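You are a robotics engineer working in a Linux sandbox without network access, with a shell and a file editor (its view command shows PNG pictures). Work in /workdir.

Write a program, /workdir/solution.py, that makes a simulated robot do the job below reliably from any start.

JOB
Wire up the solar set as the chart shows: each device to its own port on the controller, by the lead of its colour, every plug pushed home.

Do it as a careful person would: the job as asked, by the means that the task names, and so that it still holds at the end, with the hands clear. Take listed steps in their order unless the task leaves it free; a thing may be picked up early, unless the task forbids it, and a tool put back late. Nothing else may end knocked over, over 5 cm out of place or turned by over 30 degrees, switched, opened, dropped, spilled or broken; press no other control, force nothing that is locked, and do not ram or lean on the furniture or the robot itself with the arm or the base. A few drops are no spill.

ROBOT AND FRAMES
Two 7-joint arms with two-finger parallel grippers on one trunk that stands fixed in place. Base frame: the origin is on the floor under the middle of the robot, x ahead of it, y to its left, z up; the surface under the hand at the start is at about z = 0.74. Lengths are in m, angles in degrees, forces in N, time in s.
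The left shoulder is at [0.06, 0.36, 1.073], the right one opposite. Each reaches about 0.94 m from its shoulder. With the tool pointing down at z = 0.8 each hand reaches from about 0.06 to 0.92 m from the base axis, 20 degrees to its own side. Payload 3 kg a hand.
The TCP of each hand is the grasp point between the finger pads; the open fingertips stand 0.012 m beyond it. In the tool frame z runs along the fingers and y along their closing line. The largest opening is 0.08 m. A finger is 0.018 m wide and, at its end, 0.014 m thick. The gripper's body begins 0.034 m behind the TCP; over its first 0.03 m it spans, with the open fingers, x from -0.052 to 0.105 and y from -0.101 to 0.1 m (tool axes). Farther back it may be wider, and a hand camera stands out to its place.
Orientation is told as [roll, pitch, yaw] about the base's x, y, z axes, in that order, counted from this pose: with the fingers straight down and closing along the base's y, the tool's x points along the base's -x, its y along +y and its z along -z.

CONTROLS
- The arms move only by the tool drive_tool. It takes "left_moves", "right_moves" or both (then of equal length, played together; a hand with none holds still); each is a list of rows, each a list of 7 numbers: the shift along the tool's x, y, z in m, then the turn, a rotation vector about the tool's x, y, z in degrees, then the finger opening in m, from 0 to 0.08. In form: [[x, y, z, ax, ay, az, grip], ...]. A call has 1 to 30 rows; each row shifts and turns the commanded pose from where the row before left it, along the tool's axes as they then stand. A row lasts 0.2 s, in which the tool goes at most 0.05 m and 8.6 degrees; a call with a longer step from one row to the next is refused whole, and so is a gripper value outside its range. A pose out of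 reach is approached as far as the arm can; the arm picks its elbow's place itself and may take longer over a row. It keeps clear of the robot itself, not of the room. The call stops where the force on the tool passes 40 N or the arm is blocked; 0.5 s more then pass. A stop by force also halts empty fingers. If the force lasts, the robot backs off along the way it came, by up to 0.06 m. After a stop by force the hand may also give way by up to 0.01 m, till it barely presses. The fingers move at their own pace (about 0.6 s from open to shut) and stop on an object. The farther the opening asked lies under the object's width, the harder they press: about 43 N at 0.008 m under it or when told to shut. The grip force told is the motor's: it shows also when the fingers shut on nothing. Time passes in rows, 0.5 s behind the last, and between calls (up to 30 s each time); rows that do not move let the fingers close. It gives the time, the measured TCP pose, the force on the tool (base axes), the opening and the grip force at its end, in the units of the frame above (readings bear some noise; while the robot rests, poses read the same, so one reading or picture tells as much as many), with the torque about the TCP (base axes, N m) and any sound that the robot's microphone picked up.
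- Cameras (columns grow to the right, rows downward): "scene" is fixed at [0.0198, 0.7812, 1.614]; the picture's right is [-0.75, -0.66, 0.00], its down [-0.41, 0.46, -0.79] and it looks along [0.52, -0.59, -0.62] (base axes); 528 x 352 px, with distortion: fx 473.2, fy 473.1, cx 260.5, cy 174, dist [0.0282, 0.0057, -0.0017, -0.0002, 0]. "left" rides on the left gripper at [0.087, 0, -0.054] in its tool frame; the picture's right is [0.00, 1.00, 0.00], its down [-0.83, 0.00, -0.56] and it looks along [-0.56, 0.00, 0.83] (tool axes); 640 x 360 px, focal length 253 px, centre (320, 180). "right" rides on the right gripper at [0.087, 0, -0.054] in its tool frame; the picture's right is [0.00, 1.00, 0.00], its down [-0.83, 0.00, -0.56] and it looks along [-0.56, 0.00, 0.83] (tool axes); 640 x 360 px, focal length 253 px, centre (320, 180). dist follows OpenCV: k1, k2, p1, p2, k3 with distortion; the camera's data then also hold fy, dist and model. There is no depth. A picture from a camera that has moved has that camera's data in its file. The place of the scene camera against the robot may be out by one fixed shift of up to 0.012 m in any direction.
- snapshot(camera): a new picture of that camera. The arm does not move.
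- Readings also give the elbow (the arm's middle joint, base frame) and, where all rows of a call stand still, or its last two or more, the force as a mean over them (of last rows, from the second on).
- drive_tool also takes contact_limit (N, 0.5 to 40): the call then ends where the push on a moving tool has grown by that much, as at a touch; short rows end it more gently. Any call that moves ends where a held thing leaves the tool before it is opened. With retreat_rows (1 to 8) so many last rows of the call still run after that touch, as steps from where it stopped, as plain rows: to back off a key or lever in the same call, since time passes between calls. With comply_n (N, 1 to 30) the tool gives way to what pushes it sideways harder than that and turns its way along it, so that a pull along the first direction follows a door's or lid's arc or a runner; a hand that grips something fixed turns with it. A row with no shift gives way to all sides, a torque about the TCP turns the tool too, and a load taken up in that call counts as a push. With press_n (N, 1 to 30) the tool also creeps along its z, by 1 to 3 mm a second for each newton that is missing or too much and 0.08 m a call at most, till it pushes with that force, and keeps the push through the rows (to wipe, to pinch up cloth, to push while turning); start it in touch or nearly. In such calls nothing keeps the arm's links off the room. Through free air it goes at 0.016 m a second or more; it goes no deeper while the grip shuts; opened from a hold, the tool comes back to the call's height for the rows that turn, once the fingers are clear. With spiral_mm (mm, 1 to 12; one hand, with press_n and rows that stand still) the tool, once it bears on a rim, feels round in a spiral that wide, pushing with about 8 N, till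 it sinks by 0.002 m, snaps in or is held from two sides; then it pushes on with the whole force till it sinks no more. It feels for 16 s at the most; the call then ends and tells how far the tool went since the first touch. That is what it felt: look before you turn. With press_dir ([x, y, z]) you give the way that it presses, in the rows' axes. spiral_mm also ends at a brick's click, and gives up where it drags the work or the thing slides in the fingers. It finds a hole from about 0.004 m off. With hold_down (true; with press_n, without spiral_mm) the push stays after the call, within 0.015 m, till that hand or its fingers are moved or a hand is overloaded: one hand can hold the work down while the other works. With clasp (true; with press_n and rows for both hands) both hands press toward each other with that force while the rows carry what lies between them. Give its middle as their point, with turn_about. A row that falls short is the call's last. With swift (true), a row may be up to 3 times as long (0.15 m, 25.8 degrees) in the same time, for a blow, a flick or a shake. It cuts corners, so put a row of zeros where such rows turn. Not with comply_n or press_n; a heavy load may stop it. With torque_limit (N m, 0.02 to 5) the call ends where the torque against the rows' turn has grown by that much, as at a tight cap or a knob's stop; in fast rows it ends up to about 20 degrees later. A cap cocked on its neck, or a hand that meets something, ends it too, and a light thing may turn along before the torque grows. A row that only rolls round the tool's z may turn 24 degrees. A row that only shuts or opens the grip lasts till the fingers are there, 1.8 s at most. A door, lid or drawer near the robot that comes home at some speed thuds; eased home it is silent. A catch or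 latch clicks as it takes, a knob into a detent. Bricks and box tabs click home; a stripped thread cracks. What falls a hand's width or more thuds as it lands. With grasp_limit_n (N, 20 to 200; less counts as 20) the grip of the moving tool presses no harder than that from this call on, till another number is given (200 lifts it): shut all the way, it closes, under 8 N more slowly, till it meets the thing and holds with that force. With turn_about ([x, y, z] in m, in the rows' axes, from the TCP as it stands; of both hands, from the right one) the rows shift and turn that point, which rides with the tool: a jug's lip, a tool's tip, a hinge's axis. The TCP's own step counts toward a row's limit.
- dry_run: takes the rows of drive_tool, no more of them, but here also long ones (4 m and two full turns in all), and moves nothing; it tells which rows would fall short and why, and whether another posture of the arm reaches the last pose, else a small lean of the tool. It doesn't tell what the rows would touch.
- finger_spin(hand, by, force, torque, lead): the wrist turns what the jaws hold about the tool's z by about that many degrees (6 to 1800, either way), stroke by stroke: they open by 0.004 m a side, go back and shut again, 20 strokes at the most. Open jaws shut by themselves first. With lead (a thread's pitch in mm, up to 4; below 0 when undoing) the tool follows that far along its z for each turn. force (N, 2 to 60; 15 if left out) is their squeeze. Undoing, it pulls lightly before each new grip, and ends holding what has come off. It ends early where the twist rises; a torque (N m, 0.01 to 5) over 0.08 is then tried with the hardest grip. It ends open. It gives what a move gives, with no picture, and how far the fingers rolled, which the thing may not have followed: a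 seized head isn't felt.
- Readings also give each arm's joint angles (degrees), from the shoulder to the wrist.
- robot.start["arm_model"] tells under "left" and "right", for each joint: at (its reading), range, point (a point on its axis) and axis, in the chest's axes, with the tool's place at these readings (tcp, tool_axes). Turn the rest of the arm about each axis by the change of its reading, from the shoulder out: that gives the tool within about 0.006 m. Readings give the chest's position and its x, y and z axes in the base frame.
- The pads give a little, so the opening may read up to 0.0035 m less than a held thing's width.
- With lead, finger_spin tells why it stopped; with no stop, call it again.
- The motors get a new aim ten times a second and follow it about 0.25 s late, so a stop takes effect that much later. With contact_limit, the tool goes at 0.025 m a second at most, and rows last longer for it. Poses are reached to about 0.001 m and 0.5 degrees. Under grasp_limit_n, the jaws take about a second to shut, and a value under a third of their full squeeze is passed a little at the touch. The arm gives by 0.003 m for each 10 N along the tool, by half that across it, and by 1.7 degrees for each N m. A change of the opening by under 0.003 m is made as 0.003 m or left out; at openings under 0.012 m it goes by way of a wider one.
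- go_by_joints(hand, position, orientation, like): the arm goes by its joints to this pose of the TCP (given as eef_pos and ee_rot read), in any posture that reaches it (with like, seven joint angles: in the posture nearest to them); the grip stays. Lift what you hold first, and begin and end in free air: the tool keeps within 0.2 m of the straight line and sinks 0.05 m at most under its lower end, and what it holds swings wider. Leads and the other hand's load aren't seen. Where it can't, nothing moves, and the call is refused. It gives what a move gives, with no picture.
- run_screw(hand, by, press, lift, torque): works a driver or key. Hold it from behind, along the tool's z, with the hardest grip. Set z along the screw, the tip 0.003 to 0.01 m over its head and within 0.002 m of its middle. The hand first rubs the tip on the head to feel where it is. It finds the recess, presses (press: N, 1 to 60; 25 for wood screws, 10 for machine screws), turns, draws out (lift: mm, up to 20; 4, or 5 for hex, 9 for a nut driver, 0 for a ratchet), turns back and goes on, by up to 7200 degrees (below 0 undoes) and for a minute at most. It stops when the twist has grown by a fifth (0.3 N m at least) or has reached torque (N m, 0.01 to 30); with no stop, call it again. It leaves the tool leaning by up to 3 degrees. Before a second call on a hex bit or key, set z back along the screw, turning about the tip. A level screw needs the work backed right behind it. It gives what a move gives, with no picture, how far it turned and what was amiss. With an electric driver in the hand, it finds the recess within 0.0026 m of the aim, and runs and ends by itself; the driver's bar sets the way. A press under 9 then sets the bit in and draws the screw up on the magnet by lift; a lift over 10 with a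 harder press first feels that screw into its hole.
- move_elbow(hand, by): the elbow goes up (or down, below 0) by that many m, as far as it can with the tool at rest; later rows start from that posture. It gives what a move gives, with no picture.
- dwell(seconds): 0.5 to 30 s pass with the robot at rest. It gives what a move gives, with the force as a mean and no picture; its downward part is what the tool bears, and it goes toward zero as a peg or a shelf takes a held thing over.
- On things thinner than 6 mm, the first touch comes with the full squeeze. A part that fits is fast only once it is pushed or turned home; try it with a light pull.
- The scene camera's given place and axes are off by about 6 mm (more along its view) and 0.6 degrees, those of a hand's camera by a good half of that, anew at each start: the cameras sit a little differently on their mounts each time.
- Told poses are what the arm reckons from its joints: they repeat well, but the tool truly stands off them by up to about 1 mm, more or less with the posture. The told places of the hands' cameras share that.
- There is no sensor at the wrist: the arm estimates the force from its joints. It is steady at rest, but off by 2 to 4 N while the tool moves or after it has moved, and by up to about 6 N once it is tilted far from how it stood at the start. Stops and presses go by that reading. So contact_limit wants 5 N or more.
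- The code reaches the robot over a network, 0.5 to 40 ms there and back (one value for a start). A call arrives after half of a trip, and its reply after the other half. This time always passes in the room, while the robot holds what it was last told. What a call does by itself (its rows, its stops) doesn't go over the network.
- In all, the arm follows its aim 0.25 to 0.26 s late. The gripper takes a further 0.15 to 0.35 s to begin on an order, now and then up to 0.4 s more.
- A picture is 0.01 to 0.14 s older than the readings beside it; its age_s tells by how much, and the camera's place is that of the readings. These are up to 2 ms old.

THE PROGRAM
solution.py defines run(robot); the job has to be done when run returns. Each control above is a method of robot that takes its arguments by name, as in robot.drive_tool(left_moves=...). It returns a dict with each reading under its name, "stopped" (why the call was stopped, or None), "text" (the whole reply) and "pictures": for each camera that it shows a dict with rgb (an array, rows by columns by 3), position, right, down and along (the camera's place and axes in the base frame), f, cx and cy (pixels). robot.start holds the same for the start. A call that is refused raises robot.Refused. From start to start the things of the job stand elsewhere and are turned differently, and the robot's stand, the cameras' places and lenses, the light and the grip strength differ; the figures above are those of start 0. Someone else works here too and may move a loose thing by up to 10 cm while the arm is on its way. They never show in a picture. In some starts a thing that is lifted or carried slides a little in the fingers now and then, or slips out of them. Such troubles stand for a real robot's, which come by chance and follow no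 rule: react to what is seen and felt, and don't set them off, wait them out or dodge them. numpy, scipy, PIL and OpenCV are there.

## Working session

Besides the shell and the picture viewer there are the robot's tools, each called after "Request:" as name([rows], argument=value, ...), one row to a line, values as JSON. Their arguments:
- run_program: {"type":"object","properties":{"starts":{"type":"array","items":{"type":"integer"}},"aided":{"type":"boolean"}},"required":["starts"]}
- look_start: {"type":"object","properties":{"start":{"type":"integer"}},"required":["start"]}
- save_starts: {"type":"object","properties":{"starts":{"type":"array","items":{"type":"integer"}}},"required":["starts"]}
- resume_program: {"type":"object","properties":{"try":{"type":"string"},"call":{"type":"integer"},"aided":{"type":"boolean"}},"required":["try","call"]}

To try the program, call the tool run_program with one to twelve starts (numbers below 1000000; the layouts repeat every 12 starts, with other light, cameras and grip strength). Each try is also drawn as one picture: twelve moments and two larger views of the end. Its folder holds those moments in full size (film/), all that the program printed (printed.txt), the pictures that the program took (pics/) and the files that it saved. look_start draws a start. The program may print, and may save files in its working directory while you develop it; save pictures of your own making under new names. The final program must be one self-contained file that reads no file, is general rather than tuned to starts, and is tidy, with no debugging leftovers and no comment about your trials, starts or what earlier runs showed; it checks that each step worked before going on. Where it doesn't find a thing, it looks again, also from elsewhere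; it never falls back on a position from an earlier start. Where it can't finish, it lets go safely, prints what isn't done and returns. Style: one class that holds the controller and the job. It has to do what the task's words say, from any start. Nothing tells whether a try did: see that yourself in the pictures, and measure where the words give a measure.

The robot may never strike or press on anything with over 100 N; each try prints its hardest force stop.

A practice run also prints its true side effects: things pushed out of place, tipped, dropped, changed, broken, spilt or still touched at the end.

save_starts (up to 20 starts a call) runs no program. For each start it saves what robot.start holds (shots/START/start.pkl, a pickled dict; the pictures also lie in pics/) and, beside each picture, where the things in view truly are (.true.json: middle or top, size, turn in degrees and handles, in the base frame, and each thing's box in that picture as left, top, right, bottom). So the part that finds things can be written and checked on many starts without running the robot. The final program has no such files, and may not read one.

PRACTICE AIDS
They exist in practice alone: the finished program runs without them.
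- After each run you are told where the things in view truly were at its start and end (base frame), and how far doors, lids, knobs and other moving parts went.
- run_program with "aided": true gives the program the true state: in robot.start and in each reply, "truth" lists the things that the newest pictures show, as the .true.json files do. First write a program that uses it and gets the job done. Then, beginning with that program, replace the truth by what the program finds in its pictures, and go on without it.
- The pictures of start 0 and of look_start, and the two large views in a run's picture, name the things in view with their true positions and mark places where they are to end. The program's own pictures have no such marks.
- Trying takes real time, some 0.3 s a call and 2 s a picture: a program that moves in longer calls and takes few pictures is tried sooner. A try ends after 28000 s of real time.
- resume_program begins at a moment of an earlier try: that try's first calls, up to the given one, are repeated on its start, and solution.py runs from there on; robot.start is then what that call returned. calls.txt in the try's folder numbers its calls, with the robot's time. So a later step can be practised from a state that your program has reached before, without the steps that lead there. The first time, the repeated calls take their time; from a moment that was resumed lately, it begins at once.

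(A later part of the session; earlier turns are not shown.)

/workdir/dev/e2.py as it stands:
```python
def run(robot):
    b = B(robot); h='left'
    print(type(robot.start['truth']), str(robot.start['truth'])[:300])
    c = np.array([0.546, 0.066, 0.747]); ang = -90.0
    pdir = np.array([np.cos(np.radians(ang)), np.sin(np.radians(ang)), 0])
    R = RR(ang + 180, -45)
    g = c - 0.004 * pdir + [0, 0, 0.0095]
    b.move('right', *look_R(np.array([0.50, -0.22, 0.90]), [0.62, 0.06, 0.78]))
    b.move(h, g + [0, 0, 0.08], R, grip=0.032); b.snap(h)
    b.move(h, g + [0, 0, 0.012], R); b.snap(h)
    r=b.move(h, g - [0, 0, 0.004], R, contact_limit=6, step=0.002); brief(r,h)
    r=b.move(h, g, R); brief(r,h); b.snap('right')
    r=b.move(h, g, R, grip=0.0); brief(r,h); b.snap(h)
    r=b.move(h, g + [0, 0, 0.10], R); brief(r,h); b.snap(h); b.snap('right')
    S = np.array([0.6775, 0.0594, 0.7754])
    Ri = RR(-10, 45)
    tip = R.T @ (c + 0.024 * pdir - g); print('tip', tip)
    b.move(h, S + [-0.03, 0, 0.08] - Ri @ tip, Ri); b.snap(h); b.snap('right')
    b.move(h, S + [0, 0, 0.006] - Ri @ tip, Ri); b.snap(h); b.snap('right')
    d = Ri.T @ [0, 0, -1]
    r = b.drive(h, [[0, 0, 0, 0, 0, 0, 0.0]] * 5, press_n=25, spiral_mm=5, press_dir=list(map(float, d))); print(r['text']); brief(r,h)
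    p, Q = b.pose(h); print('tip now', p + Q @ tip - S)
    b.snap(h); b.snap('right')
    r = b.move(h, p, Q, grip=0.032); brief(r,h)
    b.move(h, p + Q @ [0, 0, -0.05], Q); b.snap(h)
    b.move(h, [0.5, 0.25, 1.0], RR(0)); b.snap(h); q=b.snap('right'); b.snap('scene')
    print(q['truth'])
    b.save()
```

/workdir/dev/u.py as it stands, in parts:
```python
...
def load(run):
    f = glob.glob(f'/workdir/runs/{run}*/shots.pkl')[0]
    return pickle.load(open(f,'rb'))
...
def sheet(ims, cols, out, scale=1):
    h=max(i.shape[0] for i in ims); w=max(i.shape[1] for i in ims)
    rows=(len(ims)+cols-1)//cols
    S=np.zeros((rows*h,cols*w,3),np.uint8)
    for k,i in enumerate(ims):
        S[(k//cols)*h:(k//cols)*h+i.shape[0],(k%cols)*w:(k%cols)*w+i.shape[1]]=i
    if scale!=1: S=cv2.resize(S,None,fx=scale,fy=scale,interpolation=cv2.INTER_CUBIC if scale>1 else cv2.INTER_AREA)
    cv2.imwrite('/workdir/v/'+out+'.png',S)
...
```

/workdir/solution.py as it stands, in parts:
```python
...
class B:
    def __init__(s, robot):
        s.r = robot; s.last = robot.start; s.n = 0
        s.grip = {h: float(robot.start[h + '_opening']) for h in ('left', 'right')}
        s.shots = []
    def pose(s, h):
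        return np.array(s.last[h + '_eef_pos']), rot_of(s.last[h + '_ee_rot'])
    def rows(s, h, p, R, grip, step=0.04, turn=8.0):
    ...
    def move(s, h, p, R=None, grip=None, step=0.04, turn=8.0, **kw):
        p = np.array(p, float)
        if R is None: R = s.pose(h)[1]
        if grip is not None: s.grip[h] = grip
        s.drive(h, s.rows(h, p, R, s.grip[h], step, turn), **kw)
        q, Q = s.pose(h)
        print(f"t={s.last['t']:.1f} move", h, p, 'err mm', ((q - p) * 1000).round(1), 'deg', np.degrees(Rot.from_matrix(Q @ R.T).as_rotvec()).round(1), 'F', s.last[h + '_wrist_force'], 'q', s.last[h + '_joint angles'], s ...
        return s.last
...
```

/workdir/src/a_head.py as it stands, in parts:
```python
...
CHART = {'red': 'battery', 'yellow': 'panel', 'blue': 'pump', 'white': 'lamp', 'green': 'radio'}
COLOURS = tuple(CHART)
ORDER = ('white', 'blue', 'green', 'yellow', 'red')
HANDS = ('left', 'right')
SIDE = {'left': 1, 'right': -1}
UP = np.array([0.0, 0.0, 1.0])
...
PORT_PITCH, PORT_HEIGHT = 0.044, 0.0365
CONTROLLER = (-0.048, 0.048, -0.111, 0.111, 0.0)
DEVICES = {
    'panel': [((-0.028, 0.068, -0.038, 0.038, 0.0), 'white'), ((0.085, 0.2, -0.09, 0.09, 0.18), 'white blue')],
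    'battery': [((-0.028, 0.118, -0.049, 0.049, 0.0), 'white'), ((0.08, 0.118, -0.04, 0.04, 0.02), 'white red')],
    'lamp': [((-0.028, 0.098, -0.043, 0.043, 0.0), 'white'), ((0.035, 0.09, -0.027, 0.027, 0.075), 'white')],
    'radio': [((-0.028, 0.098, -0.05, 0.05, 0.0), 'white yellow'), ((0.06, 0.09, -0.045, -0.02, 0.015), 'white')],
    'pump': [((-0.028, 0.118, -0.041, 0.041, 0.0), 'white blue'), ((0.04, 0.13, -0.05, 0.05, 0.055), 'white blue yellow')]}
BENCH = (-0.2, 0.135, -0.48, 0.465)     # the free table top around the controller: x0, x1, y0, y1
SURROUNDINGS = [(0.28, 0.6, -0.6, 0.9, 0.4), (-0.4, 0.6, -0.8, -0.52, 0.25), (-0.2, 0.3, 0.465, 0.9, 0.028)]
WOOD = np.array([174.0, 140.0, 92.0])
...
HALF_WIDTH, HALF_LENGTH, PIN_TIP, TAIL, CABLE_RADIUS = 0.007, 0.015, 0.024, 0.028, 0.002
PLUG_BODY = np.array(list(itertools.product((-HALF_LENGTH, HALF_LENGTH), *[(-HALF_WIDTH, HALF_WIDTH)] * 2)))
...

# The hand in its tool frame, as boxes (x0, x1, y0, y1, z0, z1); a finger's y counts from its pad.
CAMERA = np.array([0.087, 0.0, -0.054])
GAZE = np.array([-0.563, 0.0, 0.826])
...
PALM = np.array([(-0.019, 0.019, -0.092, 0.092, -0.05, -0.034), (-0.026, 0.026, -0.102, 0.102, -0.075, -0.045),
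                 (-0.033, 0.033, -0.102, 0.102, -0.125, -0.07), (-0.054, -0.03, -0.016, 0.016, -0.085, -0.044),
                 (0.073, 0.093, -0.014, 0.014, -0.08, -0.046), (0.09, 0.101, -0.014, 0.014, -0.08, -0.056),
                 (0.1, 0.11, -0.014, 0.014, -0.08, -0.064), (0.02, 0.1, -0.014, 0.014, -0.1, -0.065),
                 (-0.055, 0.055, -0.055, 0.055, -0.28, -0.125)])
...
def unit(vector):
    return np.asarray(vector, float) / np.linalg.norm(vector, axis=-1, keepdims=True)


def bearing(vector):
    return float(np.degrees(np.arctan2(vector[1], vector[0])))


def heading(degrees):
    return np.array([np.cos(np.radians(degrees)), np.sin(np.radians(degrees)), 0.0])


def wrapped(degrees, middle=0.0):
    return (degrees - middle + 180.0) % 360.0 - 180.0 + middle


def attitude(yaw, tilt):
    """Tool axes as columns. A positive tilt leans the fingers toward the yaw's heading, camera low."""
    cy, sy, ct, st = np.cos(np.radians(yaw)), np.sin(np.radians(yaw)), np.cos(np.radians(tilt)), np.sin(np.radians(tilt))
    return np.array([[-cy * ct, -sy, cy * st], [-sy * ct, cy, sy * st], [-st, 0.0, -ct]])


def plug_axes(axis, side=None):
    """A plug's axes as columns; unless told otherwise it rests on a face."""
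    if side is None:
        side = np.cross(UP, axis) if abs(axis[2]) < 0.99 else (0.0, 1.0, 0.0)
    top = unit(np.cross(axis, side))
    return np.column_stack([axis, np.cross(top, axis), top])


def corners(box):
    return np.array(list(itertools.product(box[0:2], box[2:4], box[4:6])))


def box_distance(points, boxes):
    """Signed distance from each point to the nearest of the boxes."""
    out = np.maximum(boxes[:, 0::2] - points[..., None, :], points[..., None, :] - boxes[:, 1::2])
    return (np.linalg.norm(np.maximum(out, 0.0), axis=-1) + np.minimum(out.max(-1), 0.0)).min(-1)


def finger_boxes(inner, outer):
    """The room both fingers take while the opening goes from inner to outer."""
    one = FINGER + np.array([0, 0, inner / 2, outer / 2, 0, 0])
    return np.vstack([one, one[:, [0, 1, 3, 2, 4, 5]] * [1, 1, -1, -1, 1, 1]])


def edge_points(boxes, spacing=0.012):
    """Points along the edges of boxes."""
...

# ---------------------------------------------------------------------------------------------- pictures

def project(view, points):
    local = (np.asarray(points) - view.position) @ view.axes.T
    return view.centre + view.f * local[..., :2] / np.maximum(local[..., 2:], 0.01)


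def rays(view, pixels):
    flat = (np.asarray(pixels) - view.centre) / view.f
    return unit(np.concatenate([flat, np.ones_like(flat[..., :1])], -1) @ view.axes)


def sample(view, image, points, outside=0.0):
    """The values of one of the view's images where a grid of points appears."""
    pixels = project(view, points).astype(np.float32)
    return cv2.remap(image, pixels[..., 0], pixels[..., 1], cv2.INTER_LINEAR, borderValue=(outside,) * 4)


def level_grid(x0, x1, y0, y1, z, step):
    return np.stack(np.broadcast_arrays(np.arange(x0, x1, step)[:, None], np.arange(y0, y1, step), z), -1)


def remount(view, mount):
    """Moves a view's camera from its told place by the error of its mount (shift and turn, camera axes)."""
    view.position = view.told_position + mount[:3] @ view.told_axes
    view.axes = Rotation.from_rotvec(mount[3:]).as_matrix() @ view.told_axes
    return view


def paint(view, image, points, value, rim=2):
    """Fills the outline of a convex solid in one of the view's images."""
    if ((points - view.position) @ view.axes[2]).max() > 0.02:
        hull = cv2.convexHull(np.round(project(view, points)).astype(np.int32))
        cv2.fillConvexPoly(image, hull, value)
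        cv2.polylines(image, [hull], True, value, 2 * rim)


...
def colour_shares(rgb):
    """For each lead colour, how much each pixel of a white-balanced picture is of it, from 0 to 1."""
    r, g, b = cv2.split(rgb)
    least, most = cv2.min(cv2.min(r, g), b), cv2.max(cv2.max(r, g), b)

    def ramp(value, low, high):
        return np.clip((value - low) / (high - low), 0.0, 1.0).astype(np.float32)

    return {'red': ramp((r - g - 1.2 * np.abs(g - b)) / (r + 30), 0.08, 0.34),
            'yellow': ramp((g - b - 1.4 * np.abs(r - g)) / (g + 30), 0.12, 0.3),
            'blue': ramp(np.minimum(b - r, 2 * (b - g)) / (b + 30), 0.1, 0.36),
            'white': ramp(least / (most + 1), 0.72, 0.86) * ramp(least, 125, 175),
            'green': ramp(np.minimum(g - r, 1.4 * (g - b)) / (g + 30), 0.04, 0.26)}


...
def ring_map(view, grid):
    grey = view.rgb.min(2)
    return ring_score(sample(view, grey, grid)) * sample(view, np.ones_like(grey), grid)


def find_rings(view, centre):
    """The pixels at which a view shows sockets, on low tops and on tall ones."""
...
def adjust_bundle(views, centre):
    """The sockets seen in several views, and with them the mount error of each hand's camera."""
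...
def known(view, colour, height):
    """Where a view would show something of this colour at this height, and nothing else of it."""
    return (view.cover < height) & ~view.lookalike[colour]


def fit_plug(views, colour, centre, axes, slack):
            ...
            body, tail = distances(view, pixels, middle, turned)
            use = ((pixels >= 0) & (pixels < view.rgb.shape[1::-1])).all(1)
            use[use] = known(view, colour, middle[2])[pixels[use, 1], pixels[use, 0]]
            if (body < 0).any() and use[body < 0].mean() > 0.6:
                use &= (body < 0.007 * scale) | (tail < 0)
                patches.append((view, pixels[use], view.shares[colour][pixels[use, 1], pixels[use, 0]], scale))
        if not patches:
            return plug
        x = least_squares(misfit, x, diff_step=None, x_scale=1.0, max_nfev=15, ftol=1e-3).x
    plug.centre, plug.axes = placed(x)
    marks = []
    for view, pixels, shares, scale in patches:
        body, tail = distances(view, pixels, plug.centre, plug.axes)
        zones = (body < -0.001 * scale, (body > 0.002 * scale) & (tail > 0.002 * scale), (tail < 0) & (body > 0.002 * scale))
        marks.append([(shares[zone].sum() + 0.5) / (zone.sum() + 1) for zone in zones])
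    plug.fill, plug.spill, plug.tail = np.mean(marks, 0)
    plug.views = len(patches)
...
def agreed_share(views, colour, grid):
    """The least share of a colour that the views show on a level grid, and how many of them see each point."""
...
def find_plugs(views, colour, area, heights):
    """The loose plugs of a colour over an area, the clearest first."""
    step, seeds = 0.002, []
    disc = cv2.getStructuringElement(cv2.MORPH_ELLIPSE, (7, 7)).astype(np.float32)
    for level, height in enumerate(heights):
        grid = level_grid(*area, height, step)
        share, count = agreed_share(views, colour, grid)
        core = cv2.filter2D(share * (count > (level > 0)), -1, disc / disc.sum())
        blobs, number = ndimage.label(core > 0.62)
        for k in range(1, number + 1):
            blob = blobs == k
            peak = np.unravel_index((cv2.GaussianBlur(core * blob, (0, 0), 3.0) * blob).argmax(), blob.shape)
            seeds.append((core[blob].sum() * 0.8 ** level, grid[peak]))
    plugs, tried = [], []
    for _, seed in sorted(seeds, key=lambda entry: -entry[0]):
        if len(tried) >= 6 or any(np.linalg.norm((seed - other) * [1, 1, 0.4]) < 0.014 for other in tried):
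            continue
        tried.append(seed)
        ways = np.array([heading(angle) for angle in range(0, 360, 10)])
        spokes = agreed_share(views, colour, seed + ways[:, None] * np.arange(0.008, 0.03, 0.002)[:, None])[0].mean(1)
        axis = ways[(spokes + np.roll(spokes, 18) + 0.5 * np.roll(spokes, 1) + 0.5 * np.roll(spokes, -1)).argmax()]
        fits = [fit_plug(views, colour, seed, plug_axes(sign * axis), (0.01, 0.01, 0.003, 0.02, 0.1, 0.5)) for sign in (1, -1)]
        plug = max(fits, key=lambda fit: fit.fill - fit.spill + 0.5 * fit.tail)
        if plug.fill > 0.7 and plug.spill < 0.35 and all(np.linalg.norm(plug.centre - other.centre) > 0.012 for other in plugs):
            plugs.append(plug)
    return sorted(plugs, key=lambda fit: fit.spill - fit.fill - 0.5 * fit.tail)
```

View /workdir/v/a.png

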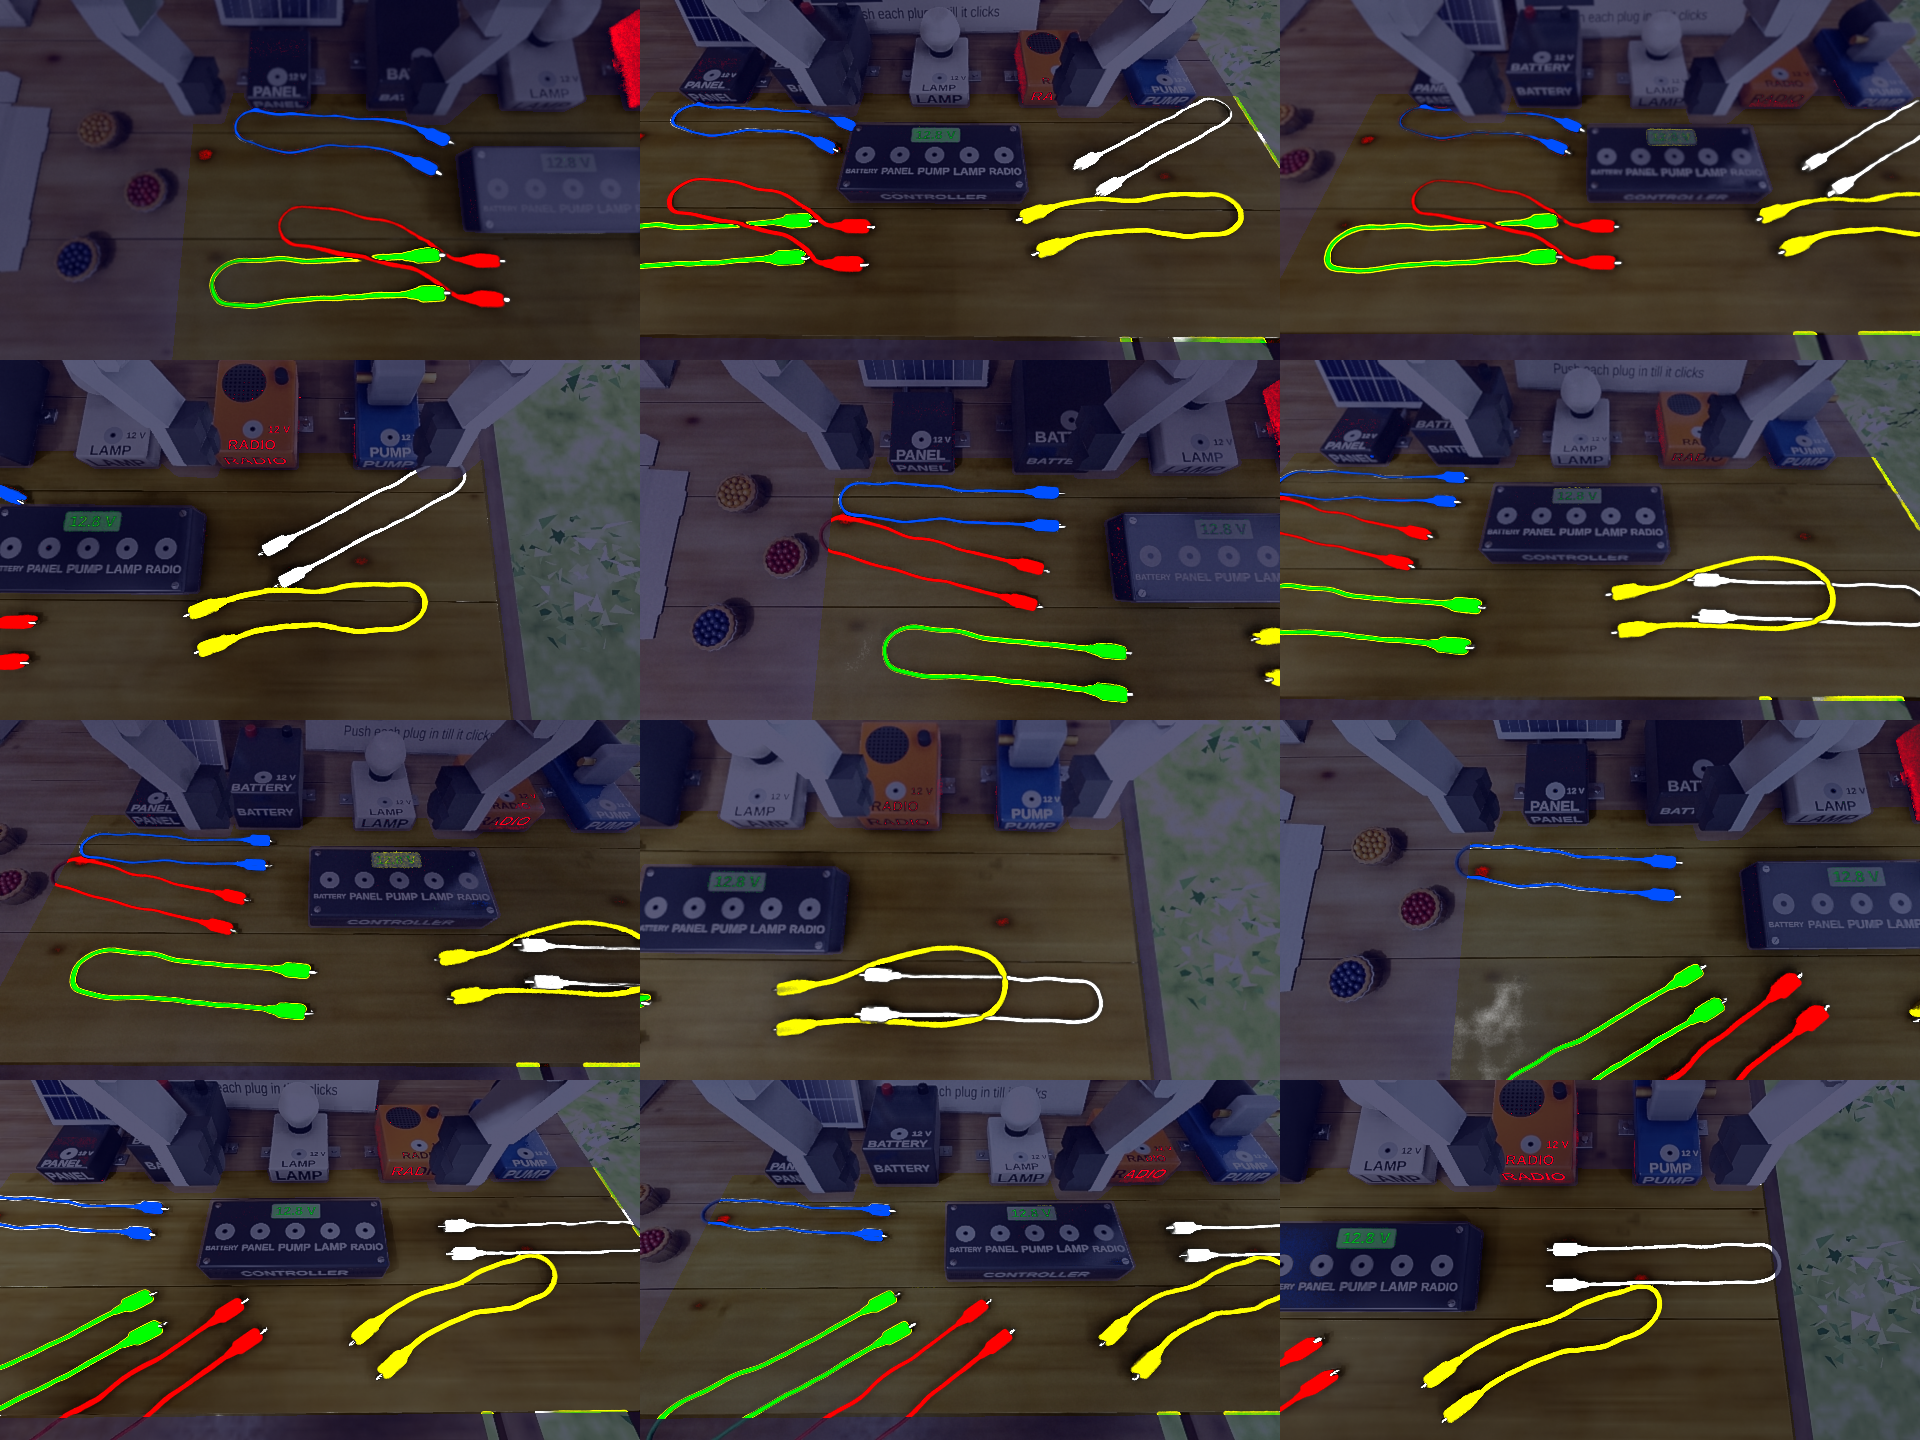

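```bash
cd /workdir/src; python3 - <<'EOF'
s=open('a_head.py').read()
s=s.replace("""    return {'red': ramp((r - g - 1.2 * np.abs(g - b)) / (r + 30), 0.08, 0.34),
            'yellow': ramp((g - b - 1.4 * np.abs(r - g)) / (g + 30), 0.12, 0.3),
            'blue': ramp(np.minimum(b - r, 2 * (b - g)) / (b + 30), 0.1, 0.36),
            'white': ramp(least / (most + 1), 0.72, 0.86) * ramp(least, 125, 175),
            'green': ramp(np.minimum(g - r, 1.4 * (g - b)) / (g + 30), 0.04, 0.26)}
""","""    def away_from(share):       # wood blends with green into yellow and with blue into grey
        return 1 - ramp(cv2.dilate(share, np.ones((3, 3))), 0.0, 0.4)

    blue = ramp(np.minimum(b - r, 2 * (b - g)) / (b + 30), 0.08, 0.3)
    green = ramp(np.minimum(g - r, 1.4 * (g - b)) / (g + 30), 0.04, 0.26)
    return {'red': ramp((r - g - 1.2 * np.abs(g - b)) / (r + 45), 0.1, 0.34), 'blue': blue, 'green': green,
            'yellow': ramp((g - b - 1.4 * np.abs(r - g)) / (g + 30), 0.13, 0.32) * away_from(green),
            'white': ramp(least / (most + 1), 0.72, 0.86) * ramp(least, 125, 175) * away_from(blue)}
""")
s=s.replace("'white yellow'), ((0.06","'white yellow red'), ((0.06")
s=s.replace("x = least_squares(misfit, x, diff_step=None, x_scale=1.0, max_nfev=15, ftol=1e-3).x","x = least_squares(misfit, x, max_nfev=15, ftol=1e-3).x")
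s=s.replace("""            plugs.append(plug)
    return sorted""","""            if plug.centre[2] < heights[0] + 0.0045 and abs(plug.axes[2, 0]) < 0.17:
                level = plug_axes(heading(bearing(plug.axes[:, 0])))
                plug = fit_plug(views, colour, np.r_[plug.centre[:2], heights[0]], level, LYING_SLACK)
            plugs.append(plug)
    return sorted""")
s=s.replace("""
# The hand in its tool""","""LYING_SLACK = (0.01, 0.01, 1e-5, 1e-3, 1e-3, 0.4)

# The hand in its tool""")
s+='''

def find_cables(views, area, table):
    """For each colour, the points at which all views agree on it: on the table, and in the air above it."""
    bits = 1 << np.arange(len(COLOURS), dtype=np.uint8)
    packed = []
    for view in views:
        shown = sum(bit * (cv2.dilate(view.shares[c], np.ones((2, 2))) > 0.45).astype(np.uint8) for bit, c in zip(bits, COLOURS))
        plain = sum(bit * (~view.lookalike[c]).astype(np.uint8) for bit, c in zip(bits, COLOURS))
        packed.append((shown, plain, np.zeros_like(shown)))
    clouds = {colour: [] for colour in COLOURS}
    for level, height in enumerate(np.arange(table + 0.003, table + 0.17, 0.004)):
        points = level_grid(*area, height, 0.002 if level == 0 else 0.003).reshape(-1, 3)
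        denied, once, twice, fresh = np.zeros((4, len(points)), np.uint8)
        places = []
        for view, (shown, plain, explained) in zip(views, packed):
            pixels = np.round(project(view, points)).astype(int)
            inside = np.clip(pixels, 0, np.array(view.rgb.shape[1::-1]) - 1)
            place = (inside[:, 1], inside[:, 0])
            seen = plain[place] * ((inside == pixels).all(1) & (view.cover[place] < height))
            denied |= seen & ~shown[place]
            twice |= once & seen
            once |= seen
            fresh |= seen & ~explained[place]
            places.append(place)
        present = twice & fresh & ~denied
        for bit, colour in zip(bits, COLOURS):
            clouds[colour].append(points[present & bit > 0])
            for (rows, columns), (_, _, explained) in zip(places, packed) if level == 0 else ():
                marks = np.zeros_like(explained)
                marks[rows[present & bit > 0], columns[present & bit > 0]] = bit
                explained |= cv2.dilate(marks, np.ones((5, 5)))
    return {colour: thinned(np.vstack(points)) for colour, points in clouds.items()}


def thinned(points, cell=0.005):
    """One point for each occupied cell."""
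    _, group, count = np.unique(np.floor(points / cell), axis=0, return_inverse=True, return_counts=True)
    return np.column_stack([np.bincount(group.ravel(), points[:, k], len(count)) for k in range(3)]) / count[:, None]


def trace_cable(views, plug, table, step=0.006):
    """Follows a plug's cable over the table: its points from the plug's tail on."""
    point = np.r_[(plug.centre - TAIL * plug.axes[:, 0])[:2], table + 0.004]
    paths = [(0.0, bearing(-plug.axes[:, 0]), [point])]
    turns = np.arange(-24, 25, 6)
    for _ in range(45):
        ahead = np.array([[path[-1] + step * heading(angle + turn) for turn in turns] for _, angle, path in paths])
        share = agreed_share(views, plug.colour, ahead)[0]
        gains = np.array([score for score, _, _ in paths])[:, None] + share - 0.3 - (turns / 45) ** 2
        paths = [(gains[i, j], paths[i][1] + turns[j], paths[i][2] + [ahead[i, j]])
                 for i, j in zip(*np.unravel_index(np.argsort(-gains, axis=None)[:40], gains.shape))]
    points = np.array(paths[0][2])
    share = agreed_share(views, plug.colour, points[None])[0][0]
    return points[:np.cumsum(share - 0.2).argmax() + 1]
'''
open('a_head.py','w').write(s)
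EOF
cat > b_job.py <<'EOF'


# ---------------------------------------------------------------------------------------------- poses

def pose(position, yaw, tilt):
    return Record(position=np.array(position, float), yaw=float(yaw), tilt=float(tilt), axes=attitude(yaw, tilt))


def shifted(start, shift):
    return pose(start.position + shift, start.yaw, start.tilt)


def raised(start, height):
    return shifted(start, UP * max(height - start.position[2], 0.0))


def wrist_yaw(hand, yaw):
    """The yaw as the hand's wrist can turn to it."""
    return wrapped(yaw, -80.0 * SIDE[hand])


def overreach(hand, position, axes):
    """By how much a pose lies beyond the arm's easy reach, and the level way back toward the shoulder."""
    back = np.array([0.06, 0.36 * SIDE[hand], 1.073]) - position + 0.207 * axes[:, 2]
    along = back @ axes[:, 2]
    return np.hypot(along, np.linalg.norm(back - along * axes[:, 2]) - 0.088) - 0.67, unit(back * [1, 1, 0])


def within_reach(hand, goal):
    for _ in range(4):
        excess, back = overreach(hand, goal.position, goal.axes)
        goal = shifted(goal, back * max(excess, 0.0))
    return goal


def strain(hand, goal):
    """A cost for poses near the end of the arm's reach or of the wrist's turn."""
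    excess = overreach(hand, goal.position, goal.axes)[0]
    if excess > 0.025:
        return np.inf
    return max(excess + 0.03, 0.0) * 30 + max(abs(goal.yaw + 80.0 * SIDE[hand]) - 150, 0.0) / 20


def between(hand, start, goal, step, turn):
    """Evenly spaced poses after start up to goal."""
    shift, swing = goal.position - start.position, np.array([goal.yaw - start.yaw, goal.tilt - start.tilt])
    count = int(max(np.linalg.norm(shift) / step, np.linalg.norm(swing) / turn)) + 1
    poses = [pose(start.position + shift * k / count, *([start.yaw, start.tilt] + swing * k / count)) for k in range(1, count + 1)]
    return [within_reach(hand, each) for each in poses[:-1]] + poses[-1:] if np.linalg.norm(swing) > 15 else poses


def rows_through(start, poses, opening, step=0.049, turn=8.5):
    """Rows for drive_tool that lead from start through the poses."""
    rows = []
    for before, after in zip([start] + poses, poses):
        shift, swing = after.position - before.position, Rotation.from_matrix(before.axes.T @ after.axes).as_rotvec()
        count = int(max(np.linalg.norm(shift) / step, np.degrees(np.linalg.norm(swing)) / turn)) + 1
        for k in range(count):
            axes = before.axes @ Rotation.from_rotvec(swing * k / count).as_matrix()
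            rows.append((axes.T @ shift / count).tolist() + (np.degrees(swing) / count).tolist() + [opening])
    return rows


def as_held(plug, grasp):
    """A plug's middle and axis in the tool frame, once the fingers have shut on it and lined it up."""
    flat = np.array([1.0, 0.0, 1.0])
    return Record(centre=(plug.centre - grasp.position) @ grasp.axes * flat, axis=unit(plug.axes[:, 0] @ grasp.axes * flat))


def upright_over(socket, held, yaw, height=0.0):
    """The pose in which a held plug points straight down, its tip at a height over the socket."""
    tilt = np.degrees(np.arctan2(held.axis[0], held.axis[2]))
    return pose(socket + UP * height - attitude(yaw, tilt) @ (held.centre + PIN_TIP * held.axis), yaw, tilt)


class SolarWiring:
    """Drives the two arms and does the job."""

    WIDE, AJAR = 0.08, 0.03         # finger openings: to look, and around a plug
    TRAVEL, CARRY = 0.21, 0.16      # heights of the TCP over the table: empty, and with a plug
    SPAN = 0.41                     # how far apart a lead's plugs may be

    def __init__(self, robot):
        self.robot = robot
        self.readings = robot.start
        self.yaw = dict.fromkeys(HANDS, 0.0)
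        self.opening = {hand: min(float(robot.start[hand + '_opening']), self.WIDE) for hand in HANDS}
        self.mounts = {hand: np.zeros(6) for hand in HANDS}
        self.gains = {}
        self.table = 0.74
        self.centre = None                                  # of the controller's top
        self.bench = None
        self.sockets = {}                                   # (colour, 'port' or 'device') -> place
        self.solids = []
        self.seated = {}                                    # the same keys -> axes of the plug that sits there
        self.views, self.plugs, self.cables = [], {}, {}    # the last survey
        self.setbacks = dict.fromkeys(COLOURS, 0)
        self.palm_points = edge_points(PALM)

    # ------------------------------------------------------------------------------------------ moving

    def where(self, hand):
        axes = Rotation.from_euler('xyz', self.readings[hand + '_ee_rot'], degrees=True).as_matrix() @ attitude(0, 0)
        here = pose(self.readings[hand + '_eef_pos'], wrapped(bearing(axes[:, 1]) - 90, self.yaw[hand]),
                    np.degrees(np.arctan2(-axes[2, 0], -axes[2, 2])))
        here.axes = axes
        return here

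    def course(self, hand, goals, step, turn):
        return [each for start, goal in zip([self.where(hand)] + goals, goals) for each in between(hand, start, goal, step, turn)]

    def move(self, routes, step=0.045, **options):
        """Leads one hand or both through their lists of poses. True if they arrived."""
        courses = {hand: self.course(hand, goals, step, 8.0) for hand, goals in routes.items()}
        longest = max(len(course) for course in courses.values())
        rows = {hand: rows_through(self.where(hand), course + course[-1:] * (longest - len(course)), self.opening[hand])
                for hand, course in courses.items()}
        count = max(len(each) for each in rows.values()) + 1
        for hand in rows:
            rows[hand] += [[0.0] * 6 + [self.opening[hand]]] * (count - len(rows[hand]))
        for first in range(0, count, 20):
            self.readings = self.robot.drive_tool(**{hand + '_moves': rows[hand][first:first + 20] for hand in rows}, **options)
            for hand in rows:
                self.yaw[hand] = self.where(hand).yaw
            if self.readings['stopped']:
                return False
        return all(self.is_at(hand, goals[-1], 0.008) for hand, goals in routes.items())

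    def is_at(self, hand, goal, margin):
        here = self.where(hand)
        turn = Rotation.from_matrix(here.axes.T @ goal.axes).magnitude()
        return np.linalg.norm(here.position - goal.position) < margin and turn < 10 * margin

    def rest(self):
        self.readings = self.robot.dwell(seconds=0.5)

    def set_fingers(self, hand, opening):
        self.opening[hand] = opening
        self.readings = self.robot.drive_tool(**{hand + '_moves': [[0.0] * 6 + [opening]] * 4})
        return self.readings[hand + '_opening']

    def route_to(self, hand, goal, height):
        """Up, across and down."""
        here = self.where(hand)
        return [raised(here, self.table + height), within_reach(hand, raised(goal, self.table + height)), goal]

    def can_follow(self, hand, goals):
        """Asks the robot whether the arm reaches all along a route."""
        for step, turn in ((0.12, 30), (0.25, 60)):
            rows = rows_through(self.where(hand), self.course(hand, goals, step, turn), self.opening[hand], 1.0, 90)
            if len(rows) <= 30:
                try:
                    return 'fall short' not in self.robot.dry_run(**{hand + '_moves': rows})['text']
                except self.robot.Refused:
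                    return False
        return False

    def parking(self, hand):
        return pose([0.36, 0.46 * SIDE[hand], 1.12], 0, 0)

    def park(self, *hands):
        away = [hand for hand in hands if not self.is_at(hand, self.parking(hand), 0.01)]
        if away and not self.move({hand: self.route_to(hand, self.parking(hand), self.TRAVEL) for hand in away}):
            for hand in away:
                self.unwind(hand)

    def unwind(self, hand):
        """Takes a raised arm to its parking place by its joints, in the posture it began with."""
        if not self.is_at(hand, self.parking(hand), 0.01):
            self.move({hand: [raised(self.where(hand), self.table + 0.3)]})
        try:
            self.readings = self.robot.go_by_joints(hand=hand, position=self.parking(hand).position.tolist(), orientation=[0, 0, 0],
                                                    like=list(self.robot.start[hand + '_joint angles']))
            self.yaw[hand] = 0.0
        except self.robot.Refused:
            pass

    # ------------------------------------------------------------------------------------------ looking

    def as_view(self, hand, picture):
        view = Record(hand=hand, rgb=picture['rgb'].astype(np.float32), f=picture['f'], centre=np.array([picture['cx'], picture['cy']]),
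                      told_position=np.array(picture['position']), told_axes=np.array([picture[k] for k in ('right', 'down', 'along')]),
                      tool=self.where(hand), opening=self.readings[hand + '_opening'])
        return remount(view, self.mounts[hand])

    def photograph(self, *hands):
        self.rest()
        return [self.as_view(hand, self.robot.snapshot(camera=hand)['pictures'][hand]) for hand in hands]

    def interpret(self, view):
        """Adds to a view what hides the table in it, what could be taken for a lead, and the leads' colours."""
        size = view.rgb.shape[:2]
        view.cover = np.zeros(size, np.float32)
        lookalike = {colour: np.ones(size, np.uint8) for colour in COLOURS}
        pixels = np.stack(np.meshgrid(np.arange(size[1]), np.arange(size[0])), -1)
        ways = rays(view, pixels)
        ground = view.position + ways * ((self.table - view.position[2]) / np.minimum(ways[..., 2:], -1e-3))
        bare = ((ground[..., :2] > self.bench[0::2]) & (ground[..., :2] < self.bench[1::2])).all(-1)
        for mask in lookalike.values():
            mask[bare] = 0
        for box, colours in sorted(self.solids, key=lambda solid: solid[0][5]):
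            paint(view, view.cover, corners(box), box[5])
            for colour, mask in lookalike.items():
                paint(view, mask, corners(box), int(colour in colours))
        for key, axes in self.seated.items():
            middle = self.sockets[key] + UP * HALF_LENGTH
            paint(view, view.cover, middle + PLUG_BODY @ axes.T, middle[2] + HALF_LENGTH, 1)
        for finger in np.split(finger_boxes(view.opening, view.opening), 2):
            points = np.vstack([corners(box) for box in finger] + [corners(finger[-1]) - [0, 0, 0.015]])
            paint(view, view.cover, view.tool.position + points @ view.tool.axes.T, 9.0)
        view.lookalike = {colour: mask > 0 for colour, mask in lookalike.items()}
        wood = view.rgb[bare & (view.cover == 0)]
        wood = np.median(wood, 0) if len(wood) > 5000 else WOOD
        gain = self.gains.setdefault(view.hand, WOOD / wood * wood[1] / WOOD[1])
        view.shares = colour_shares(view.rgb * (gain * WOOD[1] / wood[1]).astype(np.float32))
        return view

    def lookout(self, hand, eye, yaw, tilt):
        """The pose that puts the hand's camera at eye: counted from the controller, y toward the hand's side."""
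        yaw *= SIDE[hand]
        return within_reach(hand, pose(self.centre + np.multiply(eye, [1, SIDE[hand], 1]) - attitude(yaw, tilt) @ CAMERA, yaw, tilt))

    def look_at(self, hand, target, yaw, tilt, distance):
        """One picture of a place, given as for lookout."""
        goal = self.lookout(hand, target - distance * attitude(yaw, tilt) @ GAZE, yaw, tilt)
        self.move({hand: [goal] if self.where(hand).position[2] < self.table + 0.3 else self.route_to(hand, goal, 0.0)})
        return self.photograph(hand)

    def overview(self):
        """Four pictures of the table: each hand takes one of its own side and one of the middle."""
        views = []
        self.opening = dict.fromkeys(HANDS, self.WIDE)
        first = min(HANDS, key=lambda hand: SIDE[hand] * (self.where(hand).position[1] - self.centre[1]))
        for middle in sorted(HANDS, key=lambda hand: hand != first):
            goals = {hand: self.lookout(hand, (-0.18, 0.06, 0.28), 0, -8) if hand == middle
                     else self.lookout(hand, (-0.04, 0.29, 0.29), 0, -24) for hand in HANDS}
            if not self.move({hand: self.route_to(hand, goals[hand], self.TRAVEL) for hand in HANDS}):
                for hand in HANDS:
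                    self.unwind(hand)
                self.move({hand: [goals[hand]] for hand in HANDS})
            views += self.photograph(*HANDS)
        return views

    def find_controller(self):
        """Finds the row of five ports, from further places if the first pictures don't show it."""
        views = [self.as_view(hand, self.robot.start['pictures'][hand]) for hand in HANDS]
        grid = level_grid(0.4, 0.9, -0.5, 0.5, self.table + PORT_HEIGHT, 0.001)
        for x, y in ((0.42, 0.15), (0.36, 0.25), (0.5, 0.12), (None, None)):
            rows = [sum(np.roll(cv2.dilate(ring_map(view, grid), np.ones((5, 5))), round(k * PORT_PITCH * 1000), 1) for k in range(-2, 3))
                    for view in views]
            best = max(rows, key=np.max)
            if best.max() > 4.1:
                self.centre = grid[np.unravel_index(best.argmax(), best.shape)]
                return True
            if x is not None:
                self.move({hand: [pose([x, SIDE[hand] * y - 0.05, 1.05], 0, -10)] for hand in HANDS})
                views = self.photograph(*HANDS)
        return False

    def measure_set(self):
        """Measures the ten sockets and the cameras' mounts together, and tells the devices apart."""
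        views = self.overview()
        for spread in (0.0, 0.04, -0.04):
            for hand, other in (HANDS, HANDS[::-1]):
                self.park(other)
                for x, y, yaw, tilt, distance in ((0.1, 0.18, 35, 10, 0.23), (0.05, 0.04, -25, 0, 0.2), (0.08, 0.08, -100, -10, 0.22),
                                                  (0.08, 0.04, -180, -34, 0.23), (0.14, 0.26, -180, -34, 0.21), (0.13, 0.25, -60, -5, 0.21)):
                    views += self.look_at(hand, np.array([x, y + spread, 0.0]), yaw, tilt, distance)
            for view in views:
                view.rings = getattr(view, 'rings', None) or find_rings(view, self.centre)
            self.mounts, points = adjust_bundle(views, self.centre)
            if len(points) == 2 * len(CHART) and self.name_sockets(points, views):
                return True
        return False

    def name_sockets(self, points, views):
        """Sorts the sockets into ports and devices; a device is known by its colour and height."""
        points = points[np.argsort(np.linalg.norm((points - self.centre) * [1, 0.5, 0], axis=1))]
        ports, others = sorted(points[:5], key=lambda point: -point[1]), points[5:]
        if np.abs(np.linalg.norm(np.diff(ports, axis=0), axis=1) - PORT_PITCH).max() > 0.003:
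            return False
        around = np.array([[0.019 * heading(angle) for angle in range(-30, 121, 10)]])
        tops = np.array([np.median([np.median(sample(view, view.rgb, point + around)[0], 0) for view in views
                                    if any(np.linalg.norm(project(view, point) - ring) < 3 for ring in view.rings)], 0) for point in others])
        left, devices = list(range(len(others))), {}
        for name, mark in (('radio', tops[:, 0] - tops[:, 2]), ('pump', tops[:, 2] - tops[:, 0]), ('battery', others[:, 2]),
                           ('lamp', tops.min(1)), ('panel', -tops.max(1))):
            left.sort(key=lambda k: mark[k])
            devices[name] = others[left.pop()]
        self.centre = np.mean(ports, 0)
        self.table = self.centre[2] - PORT_HEIGHT
        self.bench = BENCH + self.centre[[0, 0, 1, 1]]
        for port, (colour, name) in zip(ports, CHART.items()):
            self.sockets[colour, 'port'], self.sockets[colour, 'device'] = port, devices[name]
        parts = [(self.centre, CONTROLLER, 'white')] + [(devices[name], *part) for name in DEVICES for part in DEVICES[name]]
        self.solids = [(self.box_at(origin, box), colours.split()) for origin, box, colours in parts]
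        return True

    def box_at(self, origin, box):
        return np.r_[box[:4] + origin[[0, 0, 1, 1]], self.table - 0.1, origin[2] + box[4]]

    def survey(self, more=()):
        """Finds the loose plugs and the run of the cables."""
        self.views = [self.interpret(view) for view in self.overview() + list(more)]
        heights = self.table + HALF_WIDTH + np.array([0.0, 0.012, 0.024, PORT_HEIGHT])
        self.plugs = {colour: find_plugs(self.views, colour, self.bench, heights)[:len(self.open_sockets(colour))]
                      if self.open_sockets(colour) else [] for colour in COLOURS}
        self.cables = find_cables(self.views, self.bench + [0, 0.03, 0, 0], self.table)

    def open_sockets(self, colour):
        return [(colour, end) for end in ('device', 'port') if (colour, end) not in self.seated]

    # ------------------------------------------------------------------------------------------ planning

    def obstacles(self, plug=None):
        """What a hand has to keep clear of: fixed boxes, other plugs and cables, all but the plug it goes for."""
        ground = np.r_[self.centre[:2], self.table]
        boxes = np.array([box for box, _ in self.solids] + [self.box_at(ground, box) for box in SURROUNDINGS])
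        others = [(other.centre, other.axes) for plugs in self.plugs.values() for other in plugs if other is not plug]
        others += [(self.sockets[key] + UP * HALF_LENGTH, axes) for key, axes in self.seated.items()]
        shape = np.vstack([PLUG_BODY, PLUG_BODY[:4] * [0, 1, 1], [[PIN_TIP, 0, 0], [-TAIL, 0, 0], [-0.021, 0, 0]]])
        hard = np.vstack([np.full((1, 3), 9.0)] + [middle + shape @ axes.T for middle, axes in others])
        soft = [np.full((1, 3), 9.0)]
        for colour, points in self.cables.items():
            if plug is not None and colour == plug.colour:
                points = points[box_distance((points - plug.centre) @ plug.axes, np.array([[-0.04, 0.02, -0.012, 0.012, -0.02, 0.03]])) > 0]
            soft.append(points)
        return Record(boxes=boxes, hard=hard, soft=np.vstack(soft))

    def crowding(self, goal, things, opening, narrowest=None):
        """A cost for how near a hand comes to things on its way down to a pose; infinite if it would hit one."""
        fingers = finger_boxes(opening if narrowest is None else narrowest, opening)
        palm = goal.position + self.palm_points @ goal.axes.T
        tips = goal.position + np.vstack([corners(box) for box in fingers]) @ goal.axes.T
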